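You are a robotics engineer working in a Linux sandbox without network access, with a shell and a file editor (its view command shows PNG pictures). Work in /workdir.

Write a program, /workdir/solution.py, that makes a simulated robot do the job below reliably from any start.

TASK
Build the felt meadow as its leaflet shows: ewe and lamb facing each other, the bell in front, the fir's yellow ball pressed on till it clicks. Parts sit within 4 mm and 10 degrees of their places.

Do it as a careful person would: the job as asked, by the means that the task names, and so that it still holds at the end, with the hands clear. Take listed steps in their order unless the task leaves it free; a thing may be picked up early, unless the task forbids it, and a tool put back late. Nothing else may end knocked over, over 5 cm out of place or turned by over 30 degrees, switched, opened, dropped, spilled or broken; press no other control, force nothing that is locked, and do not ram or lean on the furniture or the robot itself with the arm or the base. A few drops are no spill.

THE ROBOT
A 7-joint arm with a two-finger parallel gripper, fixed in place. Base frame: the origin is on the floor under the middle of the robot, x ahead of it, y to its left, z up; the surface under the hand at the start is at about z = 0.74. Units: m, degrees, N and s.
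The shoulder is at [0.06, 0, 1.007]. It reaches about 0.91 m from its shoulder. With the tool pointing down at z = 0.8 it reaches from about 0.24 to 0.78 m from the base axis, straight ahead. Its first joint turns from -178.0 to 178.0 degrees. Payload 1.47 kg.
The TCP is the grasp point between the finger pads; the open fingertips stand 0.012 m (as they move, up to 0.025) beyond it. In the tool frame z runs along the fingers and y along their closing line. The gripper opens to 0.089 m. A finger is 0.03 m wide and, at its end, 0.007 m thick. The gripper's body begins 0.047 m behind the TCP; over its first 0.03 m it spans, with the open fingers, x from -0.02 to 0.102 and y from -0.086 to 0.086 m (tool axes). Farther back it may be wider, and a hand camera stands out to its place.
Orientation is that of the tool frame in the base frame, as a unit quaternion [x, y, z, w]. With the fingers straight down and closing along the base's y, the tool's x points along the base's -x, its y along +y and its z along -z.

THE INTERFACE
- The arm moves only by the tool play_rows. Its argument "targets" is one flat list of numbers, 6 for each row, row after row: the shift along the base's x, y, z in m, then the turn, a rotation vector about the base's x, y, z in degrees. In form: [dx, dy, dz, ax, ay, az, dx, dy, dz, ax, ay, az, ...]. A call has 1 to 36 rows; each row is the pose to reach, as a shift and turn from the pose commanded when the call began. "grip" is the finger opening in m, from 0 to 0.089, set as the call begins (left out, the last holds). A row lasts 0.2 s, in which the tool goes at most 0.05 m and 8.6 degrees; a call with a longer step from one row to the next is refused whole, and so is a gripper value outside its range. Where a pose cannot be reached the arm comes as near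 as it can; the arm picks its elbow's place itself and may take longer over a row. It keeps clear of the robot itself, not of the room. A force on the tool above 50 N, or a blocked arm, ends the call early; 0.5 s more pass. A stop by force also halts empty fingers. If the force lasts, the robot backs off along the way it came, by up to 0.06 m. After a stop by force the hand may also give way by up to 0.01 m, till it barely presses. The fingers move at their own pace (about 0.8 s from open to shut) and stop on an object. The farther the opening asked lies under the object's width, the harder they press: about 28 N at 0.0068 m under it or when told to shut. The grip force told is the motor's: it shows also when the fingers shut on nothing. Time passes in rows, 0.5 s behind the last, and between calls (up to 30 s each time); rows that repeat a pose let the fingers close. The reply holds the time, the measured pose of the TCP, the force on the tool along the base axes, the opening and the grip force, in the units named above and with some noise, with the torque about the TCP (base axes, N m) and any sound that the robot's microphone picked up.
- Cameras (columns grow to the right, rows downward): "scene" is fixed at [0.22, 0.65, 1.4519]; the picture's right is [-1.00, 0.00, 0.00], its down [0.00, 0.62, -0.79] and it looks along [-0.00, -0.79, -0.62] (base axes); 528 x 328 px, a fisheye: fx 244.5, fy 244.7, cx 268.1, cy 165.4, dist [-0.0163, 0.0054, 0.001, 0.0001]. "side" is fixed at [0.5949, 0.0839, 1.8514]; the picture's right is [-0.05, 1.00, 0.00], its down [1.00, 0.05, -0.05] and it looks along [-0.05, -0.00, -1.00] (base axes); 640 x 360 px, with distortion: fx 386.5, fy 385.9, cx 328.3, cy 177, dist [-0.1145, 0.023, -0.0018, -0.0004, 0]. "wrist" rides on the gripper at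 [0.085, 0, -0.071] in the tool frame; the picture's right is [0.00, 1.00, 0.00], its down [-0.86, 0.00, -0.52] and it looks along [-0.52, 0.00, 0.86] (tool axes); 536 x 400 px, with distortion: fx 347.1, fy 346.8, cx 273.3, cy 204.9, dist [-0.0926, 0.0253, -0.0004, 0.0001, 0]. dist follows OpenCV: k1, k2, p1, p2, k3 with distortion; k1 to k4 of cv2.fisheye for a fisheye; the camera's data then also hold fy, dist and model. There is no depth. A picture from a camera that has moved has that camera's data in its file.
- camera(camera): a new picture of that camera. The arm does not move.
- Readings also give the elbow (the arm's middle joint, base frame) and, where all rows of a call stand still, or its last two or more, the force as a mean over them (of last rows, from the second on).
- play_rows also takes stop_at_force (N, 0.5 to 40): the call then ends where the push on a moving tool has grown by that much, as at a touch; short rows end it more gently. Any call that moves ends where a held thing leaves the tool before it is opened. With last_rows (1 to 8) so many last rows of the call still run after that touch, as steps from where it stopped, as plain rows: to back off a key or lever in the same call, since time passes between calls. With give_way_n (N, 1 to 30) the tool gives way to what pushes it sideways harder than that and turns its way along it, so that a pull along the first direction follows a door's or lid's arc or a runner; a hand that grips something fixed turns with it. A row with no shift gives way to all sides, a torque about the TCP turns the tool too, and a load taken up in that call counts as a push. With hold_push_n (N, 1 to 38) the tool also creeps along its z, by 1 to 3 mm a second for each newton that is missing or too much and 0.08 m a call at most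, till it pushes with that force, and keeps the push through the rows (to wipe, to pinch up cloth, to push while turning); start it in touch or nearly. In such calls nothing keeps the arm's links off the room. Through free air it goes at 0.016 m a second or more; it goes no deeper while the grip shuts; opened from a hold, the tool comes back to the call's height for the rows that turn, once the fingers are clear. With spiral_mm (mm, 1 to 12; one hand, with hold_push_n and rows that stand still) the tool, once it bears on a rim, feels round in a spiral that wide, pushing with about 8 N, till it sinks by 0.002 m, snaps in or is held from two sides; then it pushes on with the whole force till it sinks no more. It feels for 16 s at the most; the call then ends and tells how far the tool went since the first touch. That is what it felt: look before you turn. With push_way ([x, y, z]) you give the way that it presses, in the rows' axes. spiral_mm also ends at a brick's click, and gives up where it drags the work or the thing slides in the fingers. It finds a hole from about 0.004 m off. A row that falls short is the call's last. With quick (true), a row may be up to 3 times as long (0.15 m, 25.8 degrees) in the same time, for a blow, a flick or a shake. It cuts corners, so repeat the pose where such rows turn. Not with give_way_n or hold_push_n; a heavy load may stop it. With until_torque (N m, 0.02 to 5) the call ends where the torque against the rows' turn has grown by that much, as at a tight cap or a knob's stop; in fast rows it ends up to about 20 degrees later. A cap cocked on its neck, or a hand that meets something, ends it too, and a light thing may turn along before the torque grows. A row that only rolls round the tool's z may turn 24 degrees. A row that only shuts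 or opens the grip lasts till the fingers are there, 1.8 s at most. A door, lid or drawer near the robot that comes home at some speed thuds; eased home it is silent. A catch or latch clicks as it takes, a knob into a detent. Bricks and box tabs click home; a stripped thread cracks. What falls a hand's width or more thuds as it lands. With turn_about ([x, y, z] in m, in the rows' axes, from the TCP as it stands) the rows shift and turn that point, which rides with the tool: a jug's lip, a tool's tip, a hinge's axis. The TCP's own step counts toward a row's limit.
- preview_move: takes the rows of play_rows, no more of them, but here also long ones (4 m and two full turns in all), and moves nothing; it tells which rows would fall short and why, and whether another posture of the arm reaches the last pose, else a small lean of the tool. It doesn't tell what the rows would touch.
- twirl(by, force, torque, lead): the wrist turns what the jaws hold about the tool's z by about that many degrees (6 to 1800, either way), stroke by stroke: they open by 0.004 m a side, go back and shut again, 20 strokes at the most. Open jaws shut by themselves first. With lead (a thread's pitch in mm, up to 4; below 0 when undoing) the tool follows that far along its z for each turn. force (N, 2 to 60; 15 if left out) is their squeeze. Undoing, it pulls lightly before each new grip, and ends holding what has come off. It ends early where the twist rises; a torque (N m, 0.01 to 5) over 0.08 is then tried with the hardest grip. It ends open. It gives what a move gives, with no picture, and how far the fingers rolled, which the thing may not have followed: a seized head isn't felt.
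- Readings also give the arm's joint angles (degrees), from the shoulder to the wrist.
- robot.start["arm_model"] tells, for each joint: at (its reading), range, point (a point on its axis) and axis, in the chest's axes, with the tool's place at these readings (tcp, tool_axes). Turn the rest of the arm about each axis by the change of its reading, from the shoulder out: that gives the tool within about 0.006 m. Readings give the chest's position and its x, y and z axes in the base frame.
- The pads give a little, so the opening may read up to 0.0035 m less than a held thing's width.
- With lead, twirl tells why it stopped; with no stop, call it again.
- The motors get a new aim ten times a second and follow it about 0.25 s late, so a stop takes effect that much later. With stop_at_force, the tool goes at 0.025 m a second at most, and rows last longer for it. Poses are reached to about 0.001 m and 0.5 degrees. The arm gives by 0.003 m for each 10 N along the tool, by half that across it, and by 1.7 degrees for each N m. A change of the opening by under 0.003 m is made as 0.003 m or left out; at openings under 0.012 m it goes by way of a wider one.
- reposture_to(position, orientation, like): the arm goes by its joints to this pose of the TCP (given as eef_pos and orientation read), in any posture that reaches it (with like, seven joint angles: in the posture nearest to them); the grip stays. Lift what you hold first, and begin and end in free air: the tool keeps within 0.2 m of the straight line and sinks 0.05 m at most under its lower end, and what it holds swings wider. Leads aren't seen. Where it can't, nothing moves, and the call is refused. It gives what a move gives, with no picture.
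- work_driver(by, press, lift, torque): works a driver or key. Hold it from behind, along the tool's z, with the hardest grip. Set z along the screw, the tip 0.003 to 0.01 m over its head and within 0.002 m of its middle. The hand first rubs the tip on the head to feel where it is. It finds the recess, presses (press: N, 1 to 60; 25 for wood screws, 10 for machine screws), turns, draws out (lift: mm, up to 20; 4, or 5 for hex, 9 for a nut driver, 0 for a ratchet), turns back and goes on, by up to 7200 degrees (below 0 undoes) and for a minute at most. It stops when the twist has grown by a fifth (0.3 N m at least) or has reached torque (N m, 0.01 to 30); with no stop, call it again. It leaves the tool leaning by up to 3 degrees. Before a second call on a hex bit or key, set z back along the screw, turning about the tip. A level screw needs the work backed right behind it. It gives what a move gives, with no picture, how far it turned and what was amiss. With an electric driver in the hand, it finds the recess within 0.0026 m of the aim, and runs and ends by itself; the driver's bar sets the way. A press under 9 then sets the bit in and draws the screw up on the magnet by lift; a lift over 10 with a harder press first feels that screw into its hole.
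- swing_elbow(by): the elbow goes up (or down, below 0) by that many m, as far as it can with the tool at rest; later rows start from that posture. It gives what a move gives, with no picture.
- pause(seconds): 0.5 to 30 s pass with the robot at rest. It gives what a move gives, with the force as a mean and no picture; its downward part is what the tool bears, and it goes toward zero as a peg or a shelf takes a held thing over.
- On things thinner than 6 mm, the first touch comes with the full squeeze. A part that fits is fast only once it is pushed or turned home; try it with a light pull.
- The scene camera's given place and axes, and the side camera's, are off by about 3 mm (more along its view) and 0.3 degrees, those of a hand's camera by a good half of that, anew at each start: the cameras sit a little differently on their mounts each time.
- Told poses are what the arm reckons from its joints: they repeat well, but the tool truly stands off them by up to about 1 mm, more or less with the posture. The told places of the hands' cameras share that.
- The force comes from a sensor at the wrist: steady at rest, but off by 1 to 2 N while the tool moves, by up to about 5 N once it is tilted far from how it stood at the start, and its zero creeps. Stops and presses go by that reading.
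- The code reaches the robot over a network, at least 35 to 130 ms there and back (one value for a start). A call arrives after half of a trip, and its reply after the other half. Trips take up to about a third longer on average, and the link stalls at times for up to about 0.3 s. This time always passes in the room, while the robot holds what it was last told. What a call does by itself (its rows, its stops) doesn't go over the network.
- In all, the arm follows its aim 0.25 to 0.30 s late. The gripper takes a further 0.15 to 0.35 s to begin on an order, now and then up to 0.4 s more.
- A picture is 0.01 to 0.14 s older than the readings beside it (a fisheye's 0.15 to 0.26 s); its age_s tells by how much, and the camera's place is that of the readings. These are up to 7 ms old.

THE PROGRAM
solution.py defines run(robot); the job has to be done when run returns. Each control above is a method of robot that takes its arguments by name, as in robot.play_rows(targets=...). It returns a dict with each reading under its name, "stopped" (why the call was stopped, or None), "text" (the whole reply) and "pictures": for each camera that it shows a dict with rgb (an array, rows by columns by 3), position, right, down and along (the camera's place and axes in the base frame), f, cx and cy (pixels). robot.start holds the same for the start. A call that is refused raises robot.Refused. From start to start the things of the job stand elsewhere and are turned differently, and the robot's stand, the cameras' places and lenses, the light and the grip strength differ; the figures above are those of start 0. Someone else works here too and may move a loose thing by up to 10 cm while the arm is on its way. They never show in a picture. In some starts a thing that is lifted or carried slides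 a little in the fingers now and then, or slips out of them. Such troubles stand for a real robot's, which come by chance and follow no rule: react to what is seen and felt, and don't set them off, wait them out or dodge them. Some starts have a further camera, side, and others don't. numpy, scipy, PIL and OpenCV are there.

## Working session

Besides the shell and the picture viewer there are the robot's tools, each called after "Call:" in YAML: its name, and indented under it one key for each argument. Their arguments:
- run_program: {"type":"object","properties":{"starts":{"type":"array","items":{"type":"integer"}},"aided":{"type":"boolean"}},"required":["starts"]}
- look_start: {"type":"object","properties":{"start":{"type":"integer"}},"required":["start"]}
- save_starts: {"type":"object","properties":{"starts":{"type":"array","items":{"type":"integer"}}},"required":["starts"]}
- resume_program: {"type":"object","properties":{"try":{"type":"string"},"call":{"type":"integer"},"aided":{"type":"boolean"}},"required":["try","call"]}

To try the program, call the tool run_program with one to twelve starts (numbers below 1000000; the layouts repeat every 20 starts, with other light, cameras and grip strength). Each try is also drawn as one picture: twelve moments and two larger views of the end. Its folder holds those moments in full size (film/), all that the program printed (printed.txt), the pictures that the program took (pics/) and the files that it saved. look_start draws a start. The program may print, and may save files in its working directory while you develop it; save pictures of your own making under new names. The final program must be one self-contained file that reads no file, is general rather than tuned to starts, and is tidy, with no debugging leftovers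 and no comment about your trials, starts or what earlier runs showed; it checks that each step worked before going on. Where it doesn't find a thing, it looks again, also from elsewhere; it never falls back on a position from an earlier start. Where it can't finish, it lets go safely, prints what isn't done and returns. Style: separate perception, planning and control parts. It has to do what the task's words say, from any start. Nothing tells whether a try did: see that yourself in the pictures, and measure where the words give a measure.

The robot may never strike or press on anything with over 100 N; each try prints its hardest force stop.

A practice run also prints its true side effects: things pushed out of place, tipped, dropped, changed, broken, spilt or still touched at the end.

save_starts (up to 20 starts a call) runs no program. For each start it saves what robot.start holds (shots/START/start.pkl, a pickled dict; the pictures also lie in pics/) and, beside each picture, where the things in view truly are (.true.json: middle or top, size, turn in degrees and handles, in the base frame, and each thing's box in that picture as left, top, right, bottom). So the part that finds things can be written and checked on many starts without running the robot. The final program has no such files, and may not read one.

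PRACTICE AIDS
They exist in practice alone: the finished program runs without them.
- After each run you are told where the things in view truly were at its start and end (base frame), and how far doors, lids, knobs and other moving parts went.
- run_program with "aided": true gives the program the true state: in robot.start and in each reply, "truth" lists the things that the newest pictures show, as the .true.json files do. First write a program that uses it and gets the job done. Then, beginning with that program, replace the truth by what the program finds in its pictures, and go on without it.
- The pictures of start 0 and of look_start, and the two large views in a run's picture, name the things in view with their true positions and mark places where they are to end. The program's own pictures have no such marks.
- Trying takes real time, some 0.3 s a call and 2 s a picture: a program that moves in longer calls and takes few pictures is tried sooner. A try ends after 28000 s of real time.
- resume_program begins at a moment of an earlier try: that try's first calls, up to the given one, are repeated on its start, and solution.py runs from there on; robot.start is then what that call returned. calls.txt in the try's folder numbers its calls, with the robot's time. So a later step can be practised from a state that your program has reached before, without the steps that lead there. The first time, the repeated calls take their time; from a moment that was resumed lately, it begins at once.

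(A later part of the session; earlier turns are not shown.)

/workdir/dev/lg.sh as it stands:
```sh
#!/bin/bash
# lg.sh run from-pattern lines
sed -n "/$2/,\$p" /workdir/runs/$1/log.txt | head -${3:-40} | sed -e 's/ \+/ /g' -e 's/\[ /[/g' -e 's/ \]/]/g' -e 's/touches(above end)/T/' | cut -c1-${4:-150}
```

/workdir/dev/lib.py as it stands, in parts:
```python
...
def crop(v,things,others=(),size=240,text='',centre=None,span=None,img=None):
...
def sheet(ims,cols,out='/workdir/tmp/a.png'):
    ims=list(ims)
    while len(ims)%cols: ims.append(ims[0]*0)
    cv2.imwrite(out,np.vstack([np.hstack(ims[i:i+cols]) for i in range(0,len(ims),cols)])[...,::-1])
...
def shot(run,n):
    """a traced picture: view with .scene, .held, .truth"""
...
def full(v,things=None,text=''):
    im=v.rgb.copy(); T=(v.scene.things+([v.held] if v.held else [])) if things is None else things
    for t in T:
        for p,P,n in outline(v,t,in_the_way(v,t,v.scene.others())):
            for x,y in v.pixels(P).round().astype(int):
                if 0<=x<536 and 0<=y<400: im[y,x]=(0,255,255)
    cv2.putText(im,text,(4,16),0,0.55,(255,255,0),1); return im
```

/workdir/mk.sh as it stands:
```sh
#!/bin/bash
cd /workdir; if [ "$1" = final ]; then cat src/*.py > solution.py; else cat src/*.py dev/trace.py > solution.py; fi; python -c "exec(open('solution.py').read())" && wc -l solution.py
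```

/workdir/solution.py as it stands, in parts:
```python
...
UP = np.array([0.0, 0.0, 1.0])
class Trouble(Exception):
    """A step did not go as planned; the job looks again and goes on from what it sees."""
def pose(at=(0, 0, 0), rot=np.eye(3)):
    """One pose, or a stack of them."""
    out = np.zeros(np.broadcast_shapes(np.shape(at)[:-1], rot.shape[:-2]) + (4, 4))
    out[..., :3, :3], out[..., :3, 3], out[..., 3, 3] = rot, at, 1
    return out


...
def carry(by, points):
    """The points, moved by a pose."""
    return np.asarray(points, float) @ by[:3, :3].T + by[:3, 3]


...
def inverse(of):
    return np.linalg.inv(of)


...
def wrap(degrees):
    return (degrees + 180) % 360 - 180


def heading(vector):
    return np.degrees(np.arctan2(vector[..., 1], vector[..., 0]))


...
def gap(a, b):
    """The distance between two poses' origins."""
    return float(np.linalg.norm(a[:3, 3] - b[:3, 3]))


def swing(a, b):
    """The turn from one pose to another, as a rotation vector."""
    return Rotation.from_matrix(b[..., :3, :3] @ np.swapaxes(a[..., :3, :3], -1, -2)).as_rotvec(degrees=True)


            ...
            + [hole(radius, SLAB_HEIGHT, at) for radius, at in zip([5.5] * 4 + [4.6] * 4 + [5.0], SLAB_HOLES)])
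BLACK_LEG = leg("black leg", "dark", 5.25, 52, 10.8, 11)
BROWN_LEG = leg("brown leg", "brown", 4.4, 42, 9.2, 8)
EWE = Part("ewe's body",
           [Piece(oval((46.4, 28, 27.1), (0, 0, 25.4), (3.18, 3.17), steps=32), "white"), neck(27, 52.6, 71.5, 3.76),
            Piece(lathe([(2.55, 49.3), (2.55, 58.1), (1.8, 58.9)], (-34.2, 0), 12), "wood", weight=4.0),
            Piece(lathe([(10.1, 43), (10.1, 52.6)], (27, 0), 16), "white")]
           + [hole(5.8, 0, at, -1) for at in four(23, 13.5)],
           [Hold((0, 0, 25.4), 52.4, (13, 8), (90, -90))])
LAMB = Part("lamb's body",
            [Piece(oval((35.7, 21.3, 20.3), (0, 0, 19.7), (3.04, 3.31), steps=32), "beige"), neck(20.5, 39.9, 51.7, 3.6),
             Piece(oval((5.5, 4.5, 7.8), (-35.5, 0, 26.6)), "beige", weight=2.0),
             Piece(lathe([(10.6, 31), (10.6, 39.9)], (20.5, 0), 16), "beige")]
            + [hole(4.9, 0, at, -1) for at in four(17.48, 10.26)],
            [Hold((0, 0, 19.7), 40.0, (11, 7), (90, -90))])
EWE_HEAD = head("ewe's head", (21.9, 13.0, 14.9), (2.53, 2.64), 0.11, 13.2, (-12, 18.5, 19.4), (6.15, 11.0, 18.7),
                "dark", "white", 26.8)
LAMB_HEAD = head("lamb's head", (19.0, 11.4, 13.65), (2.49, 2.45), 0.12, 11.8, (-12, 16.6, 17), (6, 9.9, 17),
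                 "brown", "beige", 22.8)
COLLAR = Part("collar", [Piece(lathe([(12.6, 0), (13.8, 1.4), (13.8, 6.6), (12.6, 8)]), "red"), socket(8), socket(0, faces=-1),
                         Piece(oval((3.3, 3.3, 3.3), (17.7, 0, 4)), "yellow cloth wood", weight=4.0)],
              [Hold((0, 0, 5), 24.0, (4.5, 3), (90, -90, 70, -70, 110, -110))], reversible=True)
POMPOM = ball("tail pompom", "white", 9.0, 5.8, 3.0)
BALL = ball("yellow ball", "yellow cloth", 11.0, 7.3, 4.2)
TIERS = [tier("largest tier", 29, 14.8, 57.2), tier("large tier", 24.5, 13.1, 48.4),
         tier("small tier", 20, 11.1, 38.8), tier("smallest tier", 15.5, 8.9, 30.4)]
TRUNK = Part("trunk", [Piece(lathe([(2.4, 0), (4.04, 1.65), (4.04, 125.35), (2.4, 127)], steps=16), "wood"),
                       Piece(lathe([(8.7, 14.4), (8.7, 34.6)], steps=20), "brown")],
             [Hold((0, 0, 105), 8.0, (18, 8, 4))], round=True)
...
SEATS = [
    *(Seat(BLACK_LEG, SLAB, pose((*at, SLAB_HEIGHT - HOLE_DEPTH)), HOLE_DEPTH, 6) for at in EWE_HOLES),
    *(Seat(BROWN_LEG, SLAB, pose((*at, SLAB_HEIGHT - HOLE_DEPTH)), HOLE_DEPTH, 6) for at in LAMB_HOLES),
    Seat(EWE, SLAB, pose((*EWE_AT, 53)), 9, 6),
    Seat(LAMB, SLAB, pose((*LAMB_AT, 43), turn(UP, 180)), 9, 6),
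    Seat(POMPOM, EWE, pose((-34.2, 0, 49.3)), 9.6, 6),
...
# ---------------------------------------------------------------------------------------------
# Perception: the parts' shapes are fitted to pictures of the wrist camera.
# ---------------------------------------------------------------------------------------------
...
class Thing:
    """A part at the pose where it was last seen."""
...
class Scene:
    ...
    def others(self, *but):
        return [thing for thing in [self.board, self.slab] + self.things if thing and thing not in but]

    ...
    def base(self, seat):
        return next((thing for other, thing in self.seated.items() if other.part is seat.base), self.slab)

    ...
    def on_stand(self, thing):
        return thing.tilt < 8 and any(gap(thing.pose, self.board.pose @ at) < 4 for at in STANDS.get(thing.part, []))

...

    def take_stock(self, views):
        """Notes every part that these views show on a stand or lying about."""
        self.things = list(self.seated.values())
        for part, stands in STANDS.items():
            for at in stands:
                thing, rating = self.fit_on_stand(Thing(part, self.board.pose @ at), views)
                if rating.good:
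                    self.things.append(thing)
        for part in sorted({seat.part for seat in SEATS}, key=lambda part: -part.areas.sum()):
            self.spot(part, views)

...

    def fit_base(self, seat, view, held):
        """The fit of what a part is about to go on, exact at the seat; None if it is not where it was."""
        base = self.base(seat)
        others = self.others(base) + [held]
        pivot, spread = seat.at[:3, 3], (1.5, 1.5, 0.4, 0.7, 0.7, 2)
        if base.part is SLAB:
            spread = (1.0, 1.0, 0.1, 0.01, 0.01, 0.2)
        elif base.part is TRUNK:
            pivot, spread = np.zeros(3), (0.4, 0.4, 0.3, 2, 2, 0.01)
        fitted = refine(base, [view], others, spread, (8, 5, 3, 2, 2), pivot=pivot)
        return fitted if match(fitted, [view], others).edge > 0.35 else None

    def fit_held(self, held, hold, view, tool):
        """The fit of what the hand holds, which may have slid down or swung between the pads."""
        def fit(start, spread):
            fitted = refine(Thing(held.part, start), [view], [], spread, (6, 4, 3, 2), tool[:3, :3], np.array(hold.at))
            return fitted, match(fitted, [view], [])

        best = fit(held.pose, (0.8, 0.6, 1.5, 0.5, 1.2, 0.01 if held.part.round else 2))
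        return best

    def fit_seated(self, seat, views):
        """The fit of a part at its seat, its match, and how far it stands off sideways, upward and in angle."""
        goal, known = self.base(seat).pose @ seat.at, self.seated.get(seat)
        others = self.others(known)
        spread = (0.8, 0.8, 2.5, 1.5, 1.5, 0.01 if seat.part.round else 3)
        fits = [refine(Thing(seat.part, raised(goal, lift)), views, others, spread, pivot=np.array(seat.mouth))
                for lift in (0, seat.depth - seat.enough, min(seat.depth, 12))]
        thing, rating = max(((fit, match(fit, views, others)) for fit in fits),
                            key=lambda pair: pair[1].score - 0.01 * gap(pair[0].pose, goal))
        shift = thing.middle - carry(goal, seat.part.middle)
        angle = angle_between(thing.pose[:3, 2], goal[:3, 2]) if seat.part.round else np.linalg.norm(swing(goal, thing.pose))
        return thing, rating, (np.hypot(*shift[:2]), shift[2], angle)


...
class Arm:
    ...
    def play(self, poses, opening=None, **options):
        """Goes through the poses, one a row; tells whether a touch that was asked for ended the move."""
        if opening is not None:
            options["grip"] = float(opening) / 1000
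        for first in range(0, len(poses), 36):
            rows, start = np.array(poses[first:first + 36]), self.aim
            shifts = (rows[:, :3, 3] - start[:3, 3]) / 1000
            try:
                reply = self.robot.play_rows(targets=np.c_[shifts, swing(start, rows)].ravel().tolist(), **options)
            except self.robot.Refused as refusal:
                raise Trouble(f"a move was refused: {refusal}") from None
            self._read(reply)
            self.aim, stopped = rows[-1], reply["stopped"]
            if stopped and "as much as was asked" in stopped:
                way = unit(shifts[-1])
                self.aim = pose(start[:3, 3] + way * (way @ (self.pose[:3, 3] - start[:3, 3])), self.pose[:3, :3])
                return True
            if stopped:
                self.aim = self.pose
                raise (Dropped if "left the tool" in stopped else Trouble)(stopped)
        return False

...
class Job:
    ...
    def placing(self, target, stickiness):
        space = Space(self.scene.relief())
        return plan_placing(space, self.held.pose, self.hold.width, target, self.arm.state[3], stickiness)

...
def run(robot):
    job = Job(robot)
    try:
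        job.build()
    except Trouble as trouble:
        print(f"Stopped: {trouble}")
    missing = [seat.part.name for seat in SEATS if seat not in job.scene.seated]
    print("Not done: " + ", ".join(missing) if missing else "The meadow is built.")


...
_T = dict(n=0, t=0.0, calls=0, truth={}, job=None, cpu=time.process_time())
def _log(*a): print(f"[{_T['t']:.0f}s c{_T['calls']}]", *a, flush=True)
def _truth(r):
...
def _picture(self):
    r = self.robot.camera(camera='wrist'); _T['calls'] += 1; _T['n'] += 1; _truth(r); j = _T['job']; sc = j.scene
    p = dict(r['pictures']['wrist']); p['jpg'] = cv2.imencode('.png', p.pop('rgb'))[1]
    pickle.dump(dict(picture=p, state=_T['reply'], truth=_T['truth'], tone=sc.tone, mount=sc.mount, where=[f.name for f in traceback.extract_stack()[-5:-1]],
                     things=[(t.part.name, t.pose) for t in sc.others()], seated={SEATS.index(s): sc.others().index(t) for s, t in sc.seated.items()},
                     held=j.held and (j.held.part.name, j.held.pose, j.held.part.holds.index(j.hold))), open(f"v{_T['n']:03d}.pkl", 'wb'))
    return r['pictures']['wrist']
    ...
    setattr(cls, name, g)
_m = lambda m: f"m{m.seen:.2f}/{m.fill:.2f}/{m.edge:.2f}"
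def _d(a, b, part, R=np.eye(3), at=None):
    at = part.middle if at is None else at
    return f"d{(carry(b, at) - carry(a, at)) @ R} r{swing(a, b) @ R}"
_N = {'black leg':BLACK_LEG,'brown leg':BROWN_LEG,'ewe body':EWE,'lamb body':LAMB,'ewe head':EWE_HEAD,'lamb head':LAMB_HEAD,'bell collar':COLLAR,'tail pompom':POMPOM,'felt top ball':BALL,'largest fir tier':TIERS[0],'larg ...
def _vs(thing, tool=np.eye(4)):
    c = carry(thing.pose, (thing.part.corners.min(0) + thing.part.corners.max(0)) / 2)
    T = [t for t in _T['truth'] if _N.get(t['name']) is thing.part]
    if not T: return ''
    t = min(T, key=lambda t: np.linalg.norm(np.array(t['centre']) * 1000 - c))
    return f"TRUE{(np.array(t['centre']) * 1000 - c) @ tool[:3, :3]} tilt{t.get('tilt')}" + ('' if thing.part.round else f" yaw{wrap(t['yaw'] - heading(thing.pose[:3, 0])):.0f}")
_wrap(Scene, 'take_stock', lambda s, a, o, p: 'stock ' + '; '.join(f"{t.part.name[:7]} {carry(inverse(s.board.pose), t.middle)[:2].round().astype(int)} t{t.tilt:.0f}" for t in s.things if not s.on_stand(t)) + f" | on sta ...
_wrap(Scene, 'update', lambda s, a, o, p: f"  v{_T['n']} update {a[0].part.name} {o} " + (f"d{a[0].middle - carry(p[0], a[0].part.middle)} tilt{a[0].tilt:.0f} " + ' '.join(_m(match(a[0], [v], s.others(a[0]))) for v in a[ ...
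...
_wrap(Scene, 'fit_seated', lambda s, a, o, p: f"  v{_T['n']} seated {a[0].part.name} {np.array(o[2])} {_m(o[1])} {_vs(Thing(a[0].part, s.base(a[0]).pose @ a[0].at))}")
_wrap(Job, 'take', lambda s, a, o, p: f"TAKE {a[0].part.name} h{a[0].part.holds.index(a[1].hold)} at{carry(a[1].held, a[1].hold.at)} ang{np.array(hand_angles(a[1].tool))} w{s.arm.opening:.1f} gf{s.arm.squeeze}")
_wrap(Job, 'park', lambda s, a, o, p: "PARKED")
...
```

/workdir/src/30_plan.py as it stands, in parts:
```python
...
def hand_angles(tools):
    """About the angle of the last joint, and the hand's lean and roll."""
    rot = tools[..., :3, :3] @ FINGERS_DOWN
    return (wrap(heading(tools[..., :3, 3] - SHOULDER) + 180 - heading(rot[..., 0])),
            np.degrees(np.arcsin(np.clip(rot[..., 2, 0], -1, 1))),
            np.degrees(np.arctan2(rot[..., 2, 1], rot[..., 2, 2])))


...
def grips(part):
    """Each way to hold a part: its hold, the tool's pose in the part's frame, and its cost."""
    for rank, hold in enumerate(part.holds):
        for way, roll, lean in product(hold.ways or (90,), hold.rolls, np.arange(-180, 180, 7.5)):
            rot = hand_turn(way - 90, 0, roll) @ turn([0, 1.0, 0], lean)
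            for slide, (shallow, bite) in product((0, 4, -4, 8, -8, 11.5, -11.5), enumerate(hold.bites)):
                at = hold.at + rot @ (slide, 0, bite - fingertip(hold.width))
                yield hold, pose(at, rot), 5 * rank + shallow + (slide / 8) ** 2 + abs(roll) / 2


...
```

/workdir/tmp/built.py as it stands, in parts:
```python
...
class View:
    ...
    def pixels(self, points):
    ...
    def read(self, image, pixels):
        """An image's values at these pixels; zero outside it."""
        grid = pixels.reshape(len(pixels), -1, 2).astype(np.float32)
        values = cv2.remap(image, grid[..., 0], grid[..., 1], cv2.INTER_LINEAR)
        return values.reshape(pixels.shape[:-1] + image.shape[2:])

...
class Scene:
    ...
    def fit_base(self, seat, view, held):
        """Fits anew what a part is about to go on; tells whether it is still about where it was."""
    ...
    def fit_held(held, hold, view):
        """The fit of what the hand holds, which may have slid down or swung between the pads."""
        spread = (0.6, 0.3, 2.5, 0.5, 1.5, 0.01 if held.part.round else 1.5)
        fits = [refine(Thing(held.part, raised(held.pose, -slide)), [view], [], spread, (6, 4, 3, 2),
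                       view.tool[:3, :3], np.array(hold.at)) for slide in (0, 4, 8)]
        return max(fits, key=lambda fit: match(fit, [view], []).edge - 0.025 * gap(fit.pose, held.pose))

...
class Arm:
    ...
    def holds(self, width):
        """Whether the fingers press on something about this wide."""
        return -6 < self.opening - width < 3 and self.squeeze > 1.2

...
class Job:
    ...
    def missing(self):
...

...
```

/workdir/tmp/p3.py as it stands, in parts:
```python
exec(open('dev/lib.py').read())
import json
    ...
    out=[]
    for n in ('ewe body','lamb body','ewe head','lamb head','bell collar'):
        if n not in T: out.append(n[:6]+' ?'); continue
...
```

```bash
cd /workdir && sed -i 's/rot = hand_turn(way - 90, 0, roll) @ turn(\[0, 1.0, 0\], lean)/rot = hand_turn(way - 90, 0, roll) @ turn([0, 1.0, 0], -lean)/' src/30_plan.py && python tmp/p3.py | grep -v "\[\]"
cat > dev/trace.py <<'E'


# ---- development tracing (not part of the final program)
import sys, pickle, time, traceback, zlib
np.set_printoptions(precision=1, suppress=True, linewidth=200)
_T = dict(n=0, t=0.0, calls=0, truth={}, job=None, cpu=time.process_time(), m=None)
_CAP = 1700
class _Cap(BaseException): pass
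def _log(*a): print(f"[{_T['t']:.0f}s c{_T['calls']}]", *a, flush=True)
def _truth(r):
    t = r.get('truth')
    if t: _T['truth'] = t if isinstance(t, list) else t.get('things', [])
_read0 = Arm._read
def _read(self, reply):
    _read0(self, reply); _T['t'] = reply['time']; _T['reply'] = {k: v for k, v in reply.items() if k not in ('pictures', 'truth')}
    if 'heard' in reply.get('text', ''): _log('   HEARD', reply['text'].partition('heard')[2][:60].split('\n')[0])
    if reply.get('stopped') and 'as much as' not in reply['stopped']: _log('   STOP', reply['stopped'][:90], self.pose[:3, 3], self.force, [f.name for f in traceback.extract_stack()[-9:-2] if f.name[0] not in '_g'])
    if _T['t'] > _CAP: raise _Cap()
Arm._read = _read
_play0 = Arm.play
def _play(self, poses, *a, **k):
    _T['calls'] += (len(poses) + 35) // 36
    return _play0(self, poses, *a, **k)
Arm.play = _play
def _picture(self):
    r = self.robot.camera(camera='wrist'); _T['calls'] += 1; _T['n'] += 1; _truth(r); j = _T['job']; sc = j.scene
    p = dict(r['pictures']['wrist']); p['jpg'] = cv2.imencode('.png', p.pop('rgb'))[1]
    pickle.dump(dict(picture=p, state=_T['reply'], truth=_T['truth'], tone=sc.tone, mount=sc.mount, where=[f.name for f in traceback.extract_stack()[-7:-1]],
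                     things=[(t.part.name, t.pose) for t in sc.others()], seated={SEATS.index(s): sc.others().index(t) for s, t in sc.seated.items()},
                     held=j.held and (j.held.part.name, j.held.pose, j.held.part.holds.index(j.hold))), open(f"v{_T['n']:03d}.pkl", 'wb'))
    return r['pictures']['wrist']
Arm.picture = _picture
def _wrap(cls, name, show):
    f = getattr(cls, name); static = isinstance(cls.__dict__[name], staticmethod)
    def g(self, *a, **k):
        pre = [x.pose.copy() if isinstance(x, Thing) else self.base(x).pose.copy() if isinstance(x, Seat) and cls is Scene else None for x in a]
        out = f(*a, **k) if static else f(self, *a, **k); s = show(self, a, out, pre)
        if s: _log(s)
        return out
    setattr(cls, name, g)
_match0 = match
def match(thing, views, others):
    m = _match0(thing, views, others); _T.setdefault('ms', []).append((thing, m)); del _T['ms'][:-3]; return m
_m = lambda m: f"m{m.seen:.2f}/{m.fill:.2f}/{m.edge:.2f}"
def _d(a, b, part, R=np.eye(3), at=None):
    at = part.middle if at is None else at
    return f"d{(carry(b, at) - carry(a, at)) @ R} r{swing(a, b) @ R}"
_N = {'black leg':BLACK_LEG,'brown leg':BROWN_LEG,'ewe body':EWE,'lamb body':LAMB,'ewe head':EWE_HEAD,'lamb head':LAMB_HEAD,'bell collar':COLLAR,'tail pompom':POMPOM,'felt top ball':BALL,'largest fir tier':TIERS[0],'large fir tier':TIERS[1],'small fir tier':TIERS[2],'smallest fir tier':TIERS[3],'fir trunk':TRUNK}
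def _vs(thing, tool=np.eye(4)):
    c = carry(thing.pose, (thing.part.corners.min(0) + thing.part.corners.max(0)) / 2)
    T = [t for t in _T['truth'] if _N.get(t['name']) is thing.part]
    if not T: return ''
    t = min(T, key=lambda t: np.linalg.norm(np.array(t['centre']) * 1000 - c))
    return f"TRUE{(np.array(t['centre']) * 1000 - c) @ tool[:3, :3]} tilt{t.get('tilt')}" + ('' if thing.part.round else f" yaw{wrap(t['yaw'] - heading(thing.pose[:3, 0])):.0f}")
def _seated(s, a, o, p):
    goal = s.base(a[0]).pose @ a[0].at; t, m = max(_T['ms'], key=lambda pair: pair[1].score - 0.01 * gap(pair[0].pose, goal))
    return f"  v{_T['n']} seated {a[0].part.name} {'NONE' if o is None else 'ok'} {_d(goal, t.pose, t.part)} {_m(m)} {_vs(Thing(a[0].part, goal))}"
_wrap(Scene, 'take_stock', lambda s, a, o, p: 'stock ' + '; '.join(f"{t.part.name[:7]} {carry(inverse(s.board.pose), t.middle)[:2].round().astype(int)} t{t.tilt:.0f}" for t in s.things if not s.on_stand(t)) + f" | on stands {sum(s.on_stand(t) for t in s.things)} mount {s.mount[:3,3]}")
_wrap(Scene, 'update', lambda s, a, o, p: f"  v{_T['n']} update {a[0].part.name} {o} d{a[0].middle - carry(p[0], a[0].part.middle)} tilt{a[0].tilt:.0f} " + ' '.join(_m(_match0(a[0], [v], s.others(a[0]))) for v in a[1][-2:]) + ' ' + _vs(a[0]))
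_wrap(Scene, 'fit_held', lambda s, a, o, p: f"  v{_T['n']} held {_d(p[0], o.pose, a[0].part, a[2].tool[:3,:3], a[1].at)} {_m(_match0(o, [a[2]], []))} {_vs(o, a[2].tool)}")
_wrap(Scene, 'fit_base', lambda s, a, o, p: f"  v{_T['n']} base {'' if o else 'NONE'} {_d(p[0], _T['ms'][-1][0].pose, a[0].base, at=np.add(a[0].at[:3,3], UP*a[0].depth))} {_m(_T['ms'][-1][1])}")
_wrap(Scene, 'fit_seated', _seated)
_wrap(Job, 'take', lambda s, a, o, p: f"TAKE {a[0].part.name} h{a[0].part.holds.index(a[1].hold)} at{carry(a[1].held, a[1].hold.at)} ang{np.array(hand_angles(a[1].tool))} w{s.arm.opening:.1f} gf{s.arm.squeeze}")
_wrap(Job, 'park', lambda s, a, o, p: "PARKED")
_wrap(Job, 'survey', lambda s, a, o, p: "SURVEYED")
_wrap(Job, 'review', lambda s, a, o, p: f"REVIEWED {[x.part.name for x in s.missing()]}")
_wrap(Job, 'press', lambda s, a, o, p: f"  PRESSED {a[0].part.name} click {s.arm.clicked}")
_wrap(Arm, 'holds', lambda s, a, o, p: '' if o else f"  NOHOLD w{s.opening:.1f} gf{s.squeeze} for {a[0]}")
_feel0 = Arm.feel
def _feel(self, goal, force, step=5):
    o = _feel0(self, goal, force, step)
    if o: _T.setdefault('touch', []).append(round(float(self.pose[2, 3] - goal[2, 3]), 1))
    return o
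Arm.feel = _feel
_ins0 = Job.insert
def _ins(self, seat, placing):
    _T['touch'] = []; o = _ins0(self, seat, placing)
    _log(f"  insert {o} short{placing.short:.1f} T{_T['touch']} ang{np.array(hand_angles(self.arm.pose))} F{self.arm.force}"); return o
Job.insert = _ins
_init0 = Job.__init__
def _init(self, robot): _T['job'] = self; _init0(self, robot)
Job.__init__ = _init
_tr0 = Trouble.__init__
def _tr(self, *a): _tr0(self, *a); _log('   raise', str(a[0])[:70], [f.name for f in traceback.extract_stack()[-7:-1] if f.name[0] != '_' and f.name != 'g'])
Trouble.__init__ = _tr
_run0 = run
def run(robot):
    out = sys.stdout; sys.stdout = open('log.txt', 'w'); _truth(robot.start)
    try: _run0(robot)
    except _Cap: print('Stopped: CAP')
    except Exception: traceback.print_exc(file=sys.stdout)
    _log('END cpu', round(time.process_time() - _T['cpu'])); sys.stdout.flush(); sys.stdout = out
    print(''.join(l for l in open('log.txt') if l.startswith(('Trouble', 'Stopped', 'Not done', 'The meadow')) or 'Error' in l or 'END' in l)[-700:])
E
./mk.sh; python -m pyflakes solution.py 2>&1 | head
```

```text
2 ['ewe he r751 cost4.2 s642 min527']
11 ['ewe bo r722 cost3.7 s641 min615']
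13 ['ewe bo r722 cost3.7 s620 min616']
15 ['ewe he r728 cost3.4 s640 min496']
22 ['ewe he r751 cost4.2 s642 min527']
31 ['ewe bo r723 cost3.7 s617 min616']
33 ['ewe bo r722 cost3.7 s620 min616']
35 ['ewe he r728 cost3.4 s640 min496']
1960 solution.py
python3.13: No module named pyflakes
```

```bash
cd /workdir && cat > dev/lint.py <<'E'
import ast,builtins,sys,re,collections
src=open(sys.argv[1]).read(); tree=ast.parse(src)
import symtable
def walk(t,G):
    for s in t.get_symbols():
        if s.is_global() and s.is_referenced() and s.get_name() not in G and not hasattr(builtins,s.get_name()): print('undefined',s.get_name(),'in',t.get_name())
        if t.get_type()=='function' and s.is_local() and not s.is_referenced() and not s.is_free() and s.get_name() not in ('_','self') and not any(s.get_name() in [x.get_name() for x in c.get_symbols()] for c in t.get_children()): print('unused local',s.get_name(),'in',t.get_name())
    for c in t.get_children(): walk(c,G)
top=symtable.symtable(src,'x','exec'); G={s.get_name() for s in top.get_symbols() if s.is_assigned() or s.is_imported() or s.is_namespace()}
walk(top,G)
words=collections.Counter(re.findall(r'\w+',re.sub(r'""".*?"""|#.*','',src,flags=re.S*0)))
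for n in ast.walk(tree):
    if isinstance(n,(ast.FunctionDef,ast.ClassDef)) and words[n.name]<2 and not n.name.startswith('__') and n.name!='run': print('unused def',n.name)
for g in G:
    if words[g]<2 and g!='run': print('unused global',g)
attrs={n.attr for n in ast.walk(tree) if isinstance(n,ast.Attribute) and isinstance(n.ctx,ast.Store)}|{n.name for n in ast.walk(tree) if isinstance(n,ast.FunctionDef)}
for n in ast.walk(tree):
    if isinstance(n,ast.Attribute) and n.attr not in attrs and (isinstance(n.value,ast.Name) and n.value.id in('self','arm','scene','job') or isinstance(n.value,ast.Attribute) and n.value.attr in ('arm','scene')): print('attr?',n.attr,n.lineno)
print('longest line',max(map(len,src.split('\n'))))
E
cat src/*.py > tmp/final.py; python dev/lint.py tmp/final.py | sort | uniq | head -40; sed -i 's/^_CAP = .*/_CAP = 100/' dev/trace.py; ./mk.sh
```

```text
attr? CELL 1106
attr? CELL 1111
attr? CELL 1125
attr? CORNER 1106
attr? CORNER 1111
attr? CORNER 1125
attr? SHAPE 1103
attr? SHAPE 1107
attr? SHAPE 1111
attr? edge 621
attr? edge 625
attr? pieces 174
attr? pieces 175
attr? pieces 178
attr? pieces 180
attr? pieces 181
attr? pieces 183
attr? pieces 187
attr? seen 625
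longest line 135
unused local .0 in genexpr
unused local across in hole_way
unused local angle in lathe
unused local around in hole_way
unused local aside in scan
unused local at in four
unused local at in lathe
unused local at in square
unused local board in trust
unused local but in others
unused local cells in _above
unused local dip in round_the_slab
unused local distance in first_hits
unused local distance in round_the_slab
unused local earlier in flat_thing
unused local end in fingers
unused local grown in first_hits
unused local half_x in four
unused local half_y in four
unused local height in scan
1960 solution.py
```

Call:
run_program:
  starts: [13]
  aided: true

```text
start 13: the program ran to its end; ended at 101 s after 63 calls; force stops 0; side effects: fm ewe leg1 is still touched; picture: runs/021_start13/film.png
truly, at the start (base frame, m): meadow slab middle [0.602, 0.374, 0.761], turned -48.0 degrees; black leg middle [0.381, 0.354, 0.779], turned -45.0 degrees; black leg middle [0.412, 0.323, 0.779], turned -45.0 degrees; black leg middle [0.443, 0.292, 0.779], turned -45.0 degrees; black leg middle [0.474, 0.261, 0.779], turned -45.0 degrees; ewe body middle [0.451, 0.607, 0.785], turned -27.0 degrees; ewe head middle [0.275, 0.548, 0.754], turned 47.0 degrees; bell collar middle [0.435, 0.492, 0.76], turned -35.0 degrees; tail pompom middle [0.32, 0.394, 0.757], turned -45.0 degrees; brown leg middle [0.515, 0.22, 0.774], turned -45.0 degrees; brown leg middle [0.547, 0.189, 0.774], turned -45.0 degrees; brown leg middle [0.578, 0.158, 0.774], turned -45.0 degrees; brown leg middle [0.609, 0.127, 0.774], turned -45.0 degrees; lamb body middle [0.653, 0.031, 0.775], turned -176.0 degrees; lamb head middle [0.28, 0.452, 0.761], turned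 27.0 degrees; fir trunk middle [0.707, 0.128, 0.816], turned -45.0 degrees
truly, at the end (base frame, m): meadow slab middle [0.602, 0.374, 0.761], turned -48.0 degrees; black leg middle [0.532, 0.462, 0.785], turned -49.0 degrees; black leg middle [0.552, 0.48, 0.813], turned -18.0 degrees; black leg middle [0.443, 0.292, 0.779], turned -45.0 degrees; black leg middle [0.474, 0.261, 0.779], turned -45.0 degrees; ewe body middle [0.451, 0.607, 0.785], turned -27.0 degrees; ewe head middle [0.275, 0.548, 0.754], turned 47.0 degrees; bell collar middle [0.435, 0.493, 0.76], turned -35.0 degrees; tail pompom middle [0.32, 0.394, 0.757], turned -45.0 degrees; brown leg middle [0.515, 0.22, 0.774], turned -45.0 degrees; brown leg middle [0.547, 0.189, 0.774], turned -45.0 degrees; brown leg middle [0.578, 0.158, 0.774], turned -45.0 degrees; brown leg middle [0.609, 0.127, 0.774], turned -45.0 degrees; lamb body middle [0.653, 0.031, 0.775], turned -176.0 degrees; lamb head middle [0.28, 0.452, 0.761], turned 27.0 degrees; fir trunk middle [0.707, 0.128, 0.816], turned -45.0 degrees
Stopped: CAP
[101s c63] END cpu 17
```

```bash
cd /workdir && dev/lg.sh 021_start13 "SURV" 30 330; sed -i 's/^_CAP = .*/_CAP = 1600/' dev/trace.py; ./mk.sh
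```

```text
[28s c19] SURVEYED
[28s c19] stock ewe's b [-290 119] t0; lamb's [258 -149] t0; largest [310 35] t0; large t [226 133] t0; ewe's h [-372 -48] t6; lamb's [-302 -112] t0; small t [355 107] t0; smalles [220 18] t0; yellow [310 -45] t4; tail po [-232 -125] t7 | on stands 10 mount [85.1 0.2 -68.2]
[44s c21] v10 update black leg True d[-0.1 -0.2 0.] tilt0 m0.89/0.88/0.94 TRUE[0.7 -0.9 0.1] tilt0
[55s c30] TAKE black leg h0 at[0. 0. 13.8] ang[-42.2 0. -0.2] w10.8 gf23.9
[58s c32] v11 held d[-0.3 0. 0.6] r[-0.1 -0.5 0.] m0.92/0.73/0.87 TRUE[0.5 0.8 -0.9] tilt1
[58s c32] v11 base d[0.3 -0.8 0.] r[-0. -0. -0.] m0.77/0.92/0.66
[78s c46] insert True short0.0 T[17.7, 17.6, 17.6, 17.4, 17.8, 17.8, 17.3, 5.2] ang[-42.3 -0.6 -0.3] F[0.3 -0.1 1.1]
[84s c50] v12 seated black leg ok d[-0.1 0.3 -1.3] r[-0.2 -0. 0.] m0.84/0.54/0.70 TRUE[0.4 -0.3 -0.] tilt0
[86s c52] v13 update black leg True d[0.6 -0.2 -0.] tilt1 m0.89/0.86/0.94 TRUE[0.3 -0.7 0.1] tilt0
[96s c60] TAKE black leg h0 at[0. 0. 13.8] ang[27.5 0.6 -0.2] w10.8 gf24.1
[98s c62] v14 held d[-0.2 -0.1 0.6] r[0.2 0.9 -0.] m0.91/0.71/0.83 TRUE[-0.6 0.8 -1.3] tilt1
[98s c62] v14 base d[0. 0.5 0.] r[-0. -0. -0.] m0.63/0.96/0.71
Stopped: CAP
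[101s c63] END cpu 17
1960 solution.py
```

```bash
cd /workdir && cat > tmp/s1.py <<'E'
exec(open('/workdir/dev/lib.py').read())
run=sys.argv[1]; ims=[]
for n in map(int,sys.argv[2:]):
    v=shot(run,n); sc=v.scene; seat=[s for s in SEATS if s not in sc.seated][0]
    f=sc.fit_held(v.held,v.hold,v); ok=sc.fit_base(seat,v,f); b=sc.base(seat)
    m=carry(b.pose@seat.at,np.add(seat.mouth,UP*seat.depth))
    ims+= [cv2.resize(full(v,[b,f]),(536,400))[:,68:468], crop(v,[b],[f],400,centre=v.pixels(m[None])[0],span=130), crop(v,[f],[],400)]
sheet(ims,3)
E
python tmp/s1.py 021_start13 11 14
```

```text
(no output)
```

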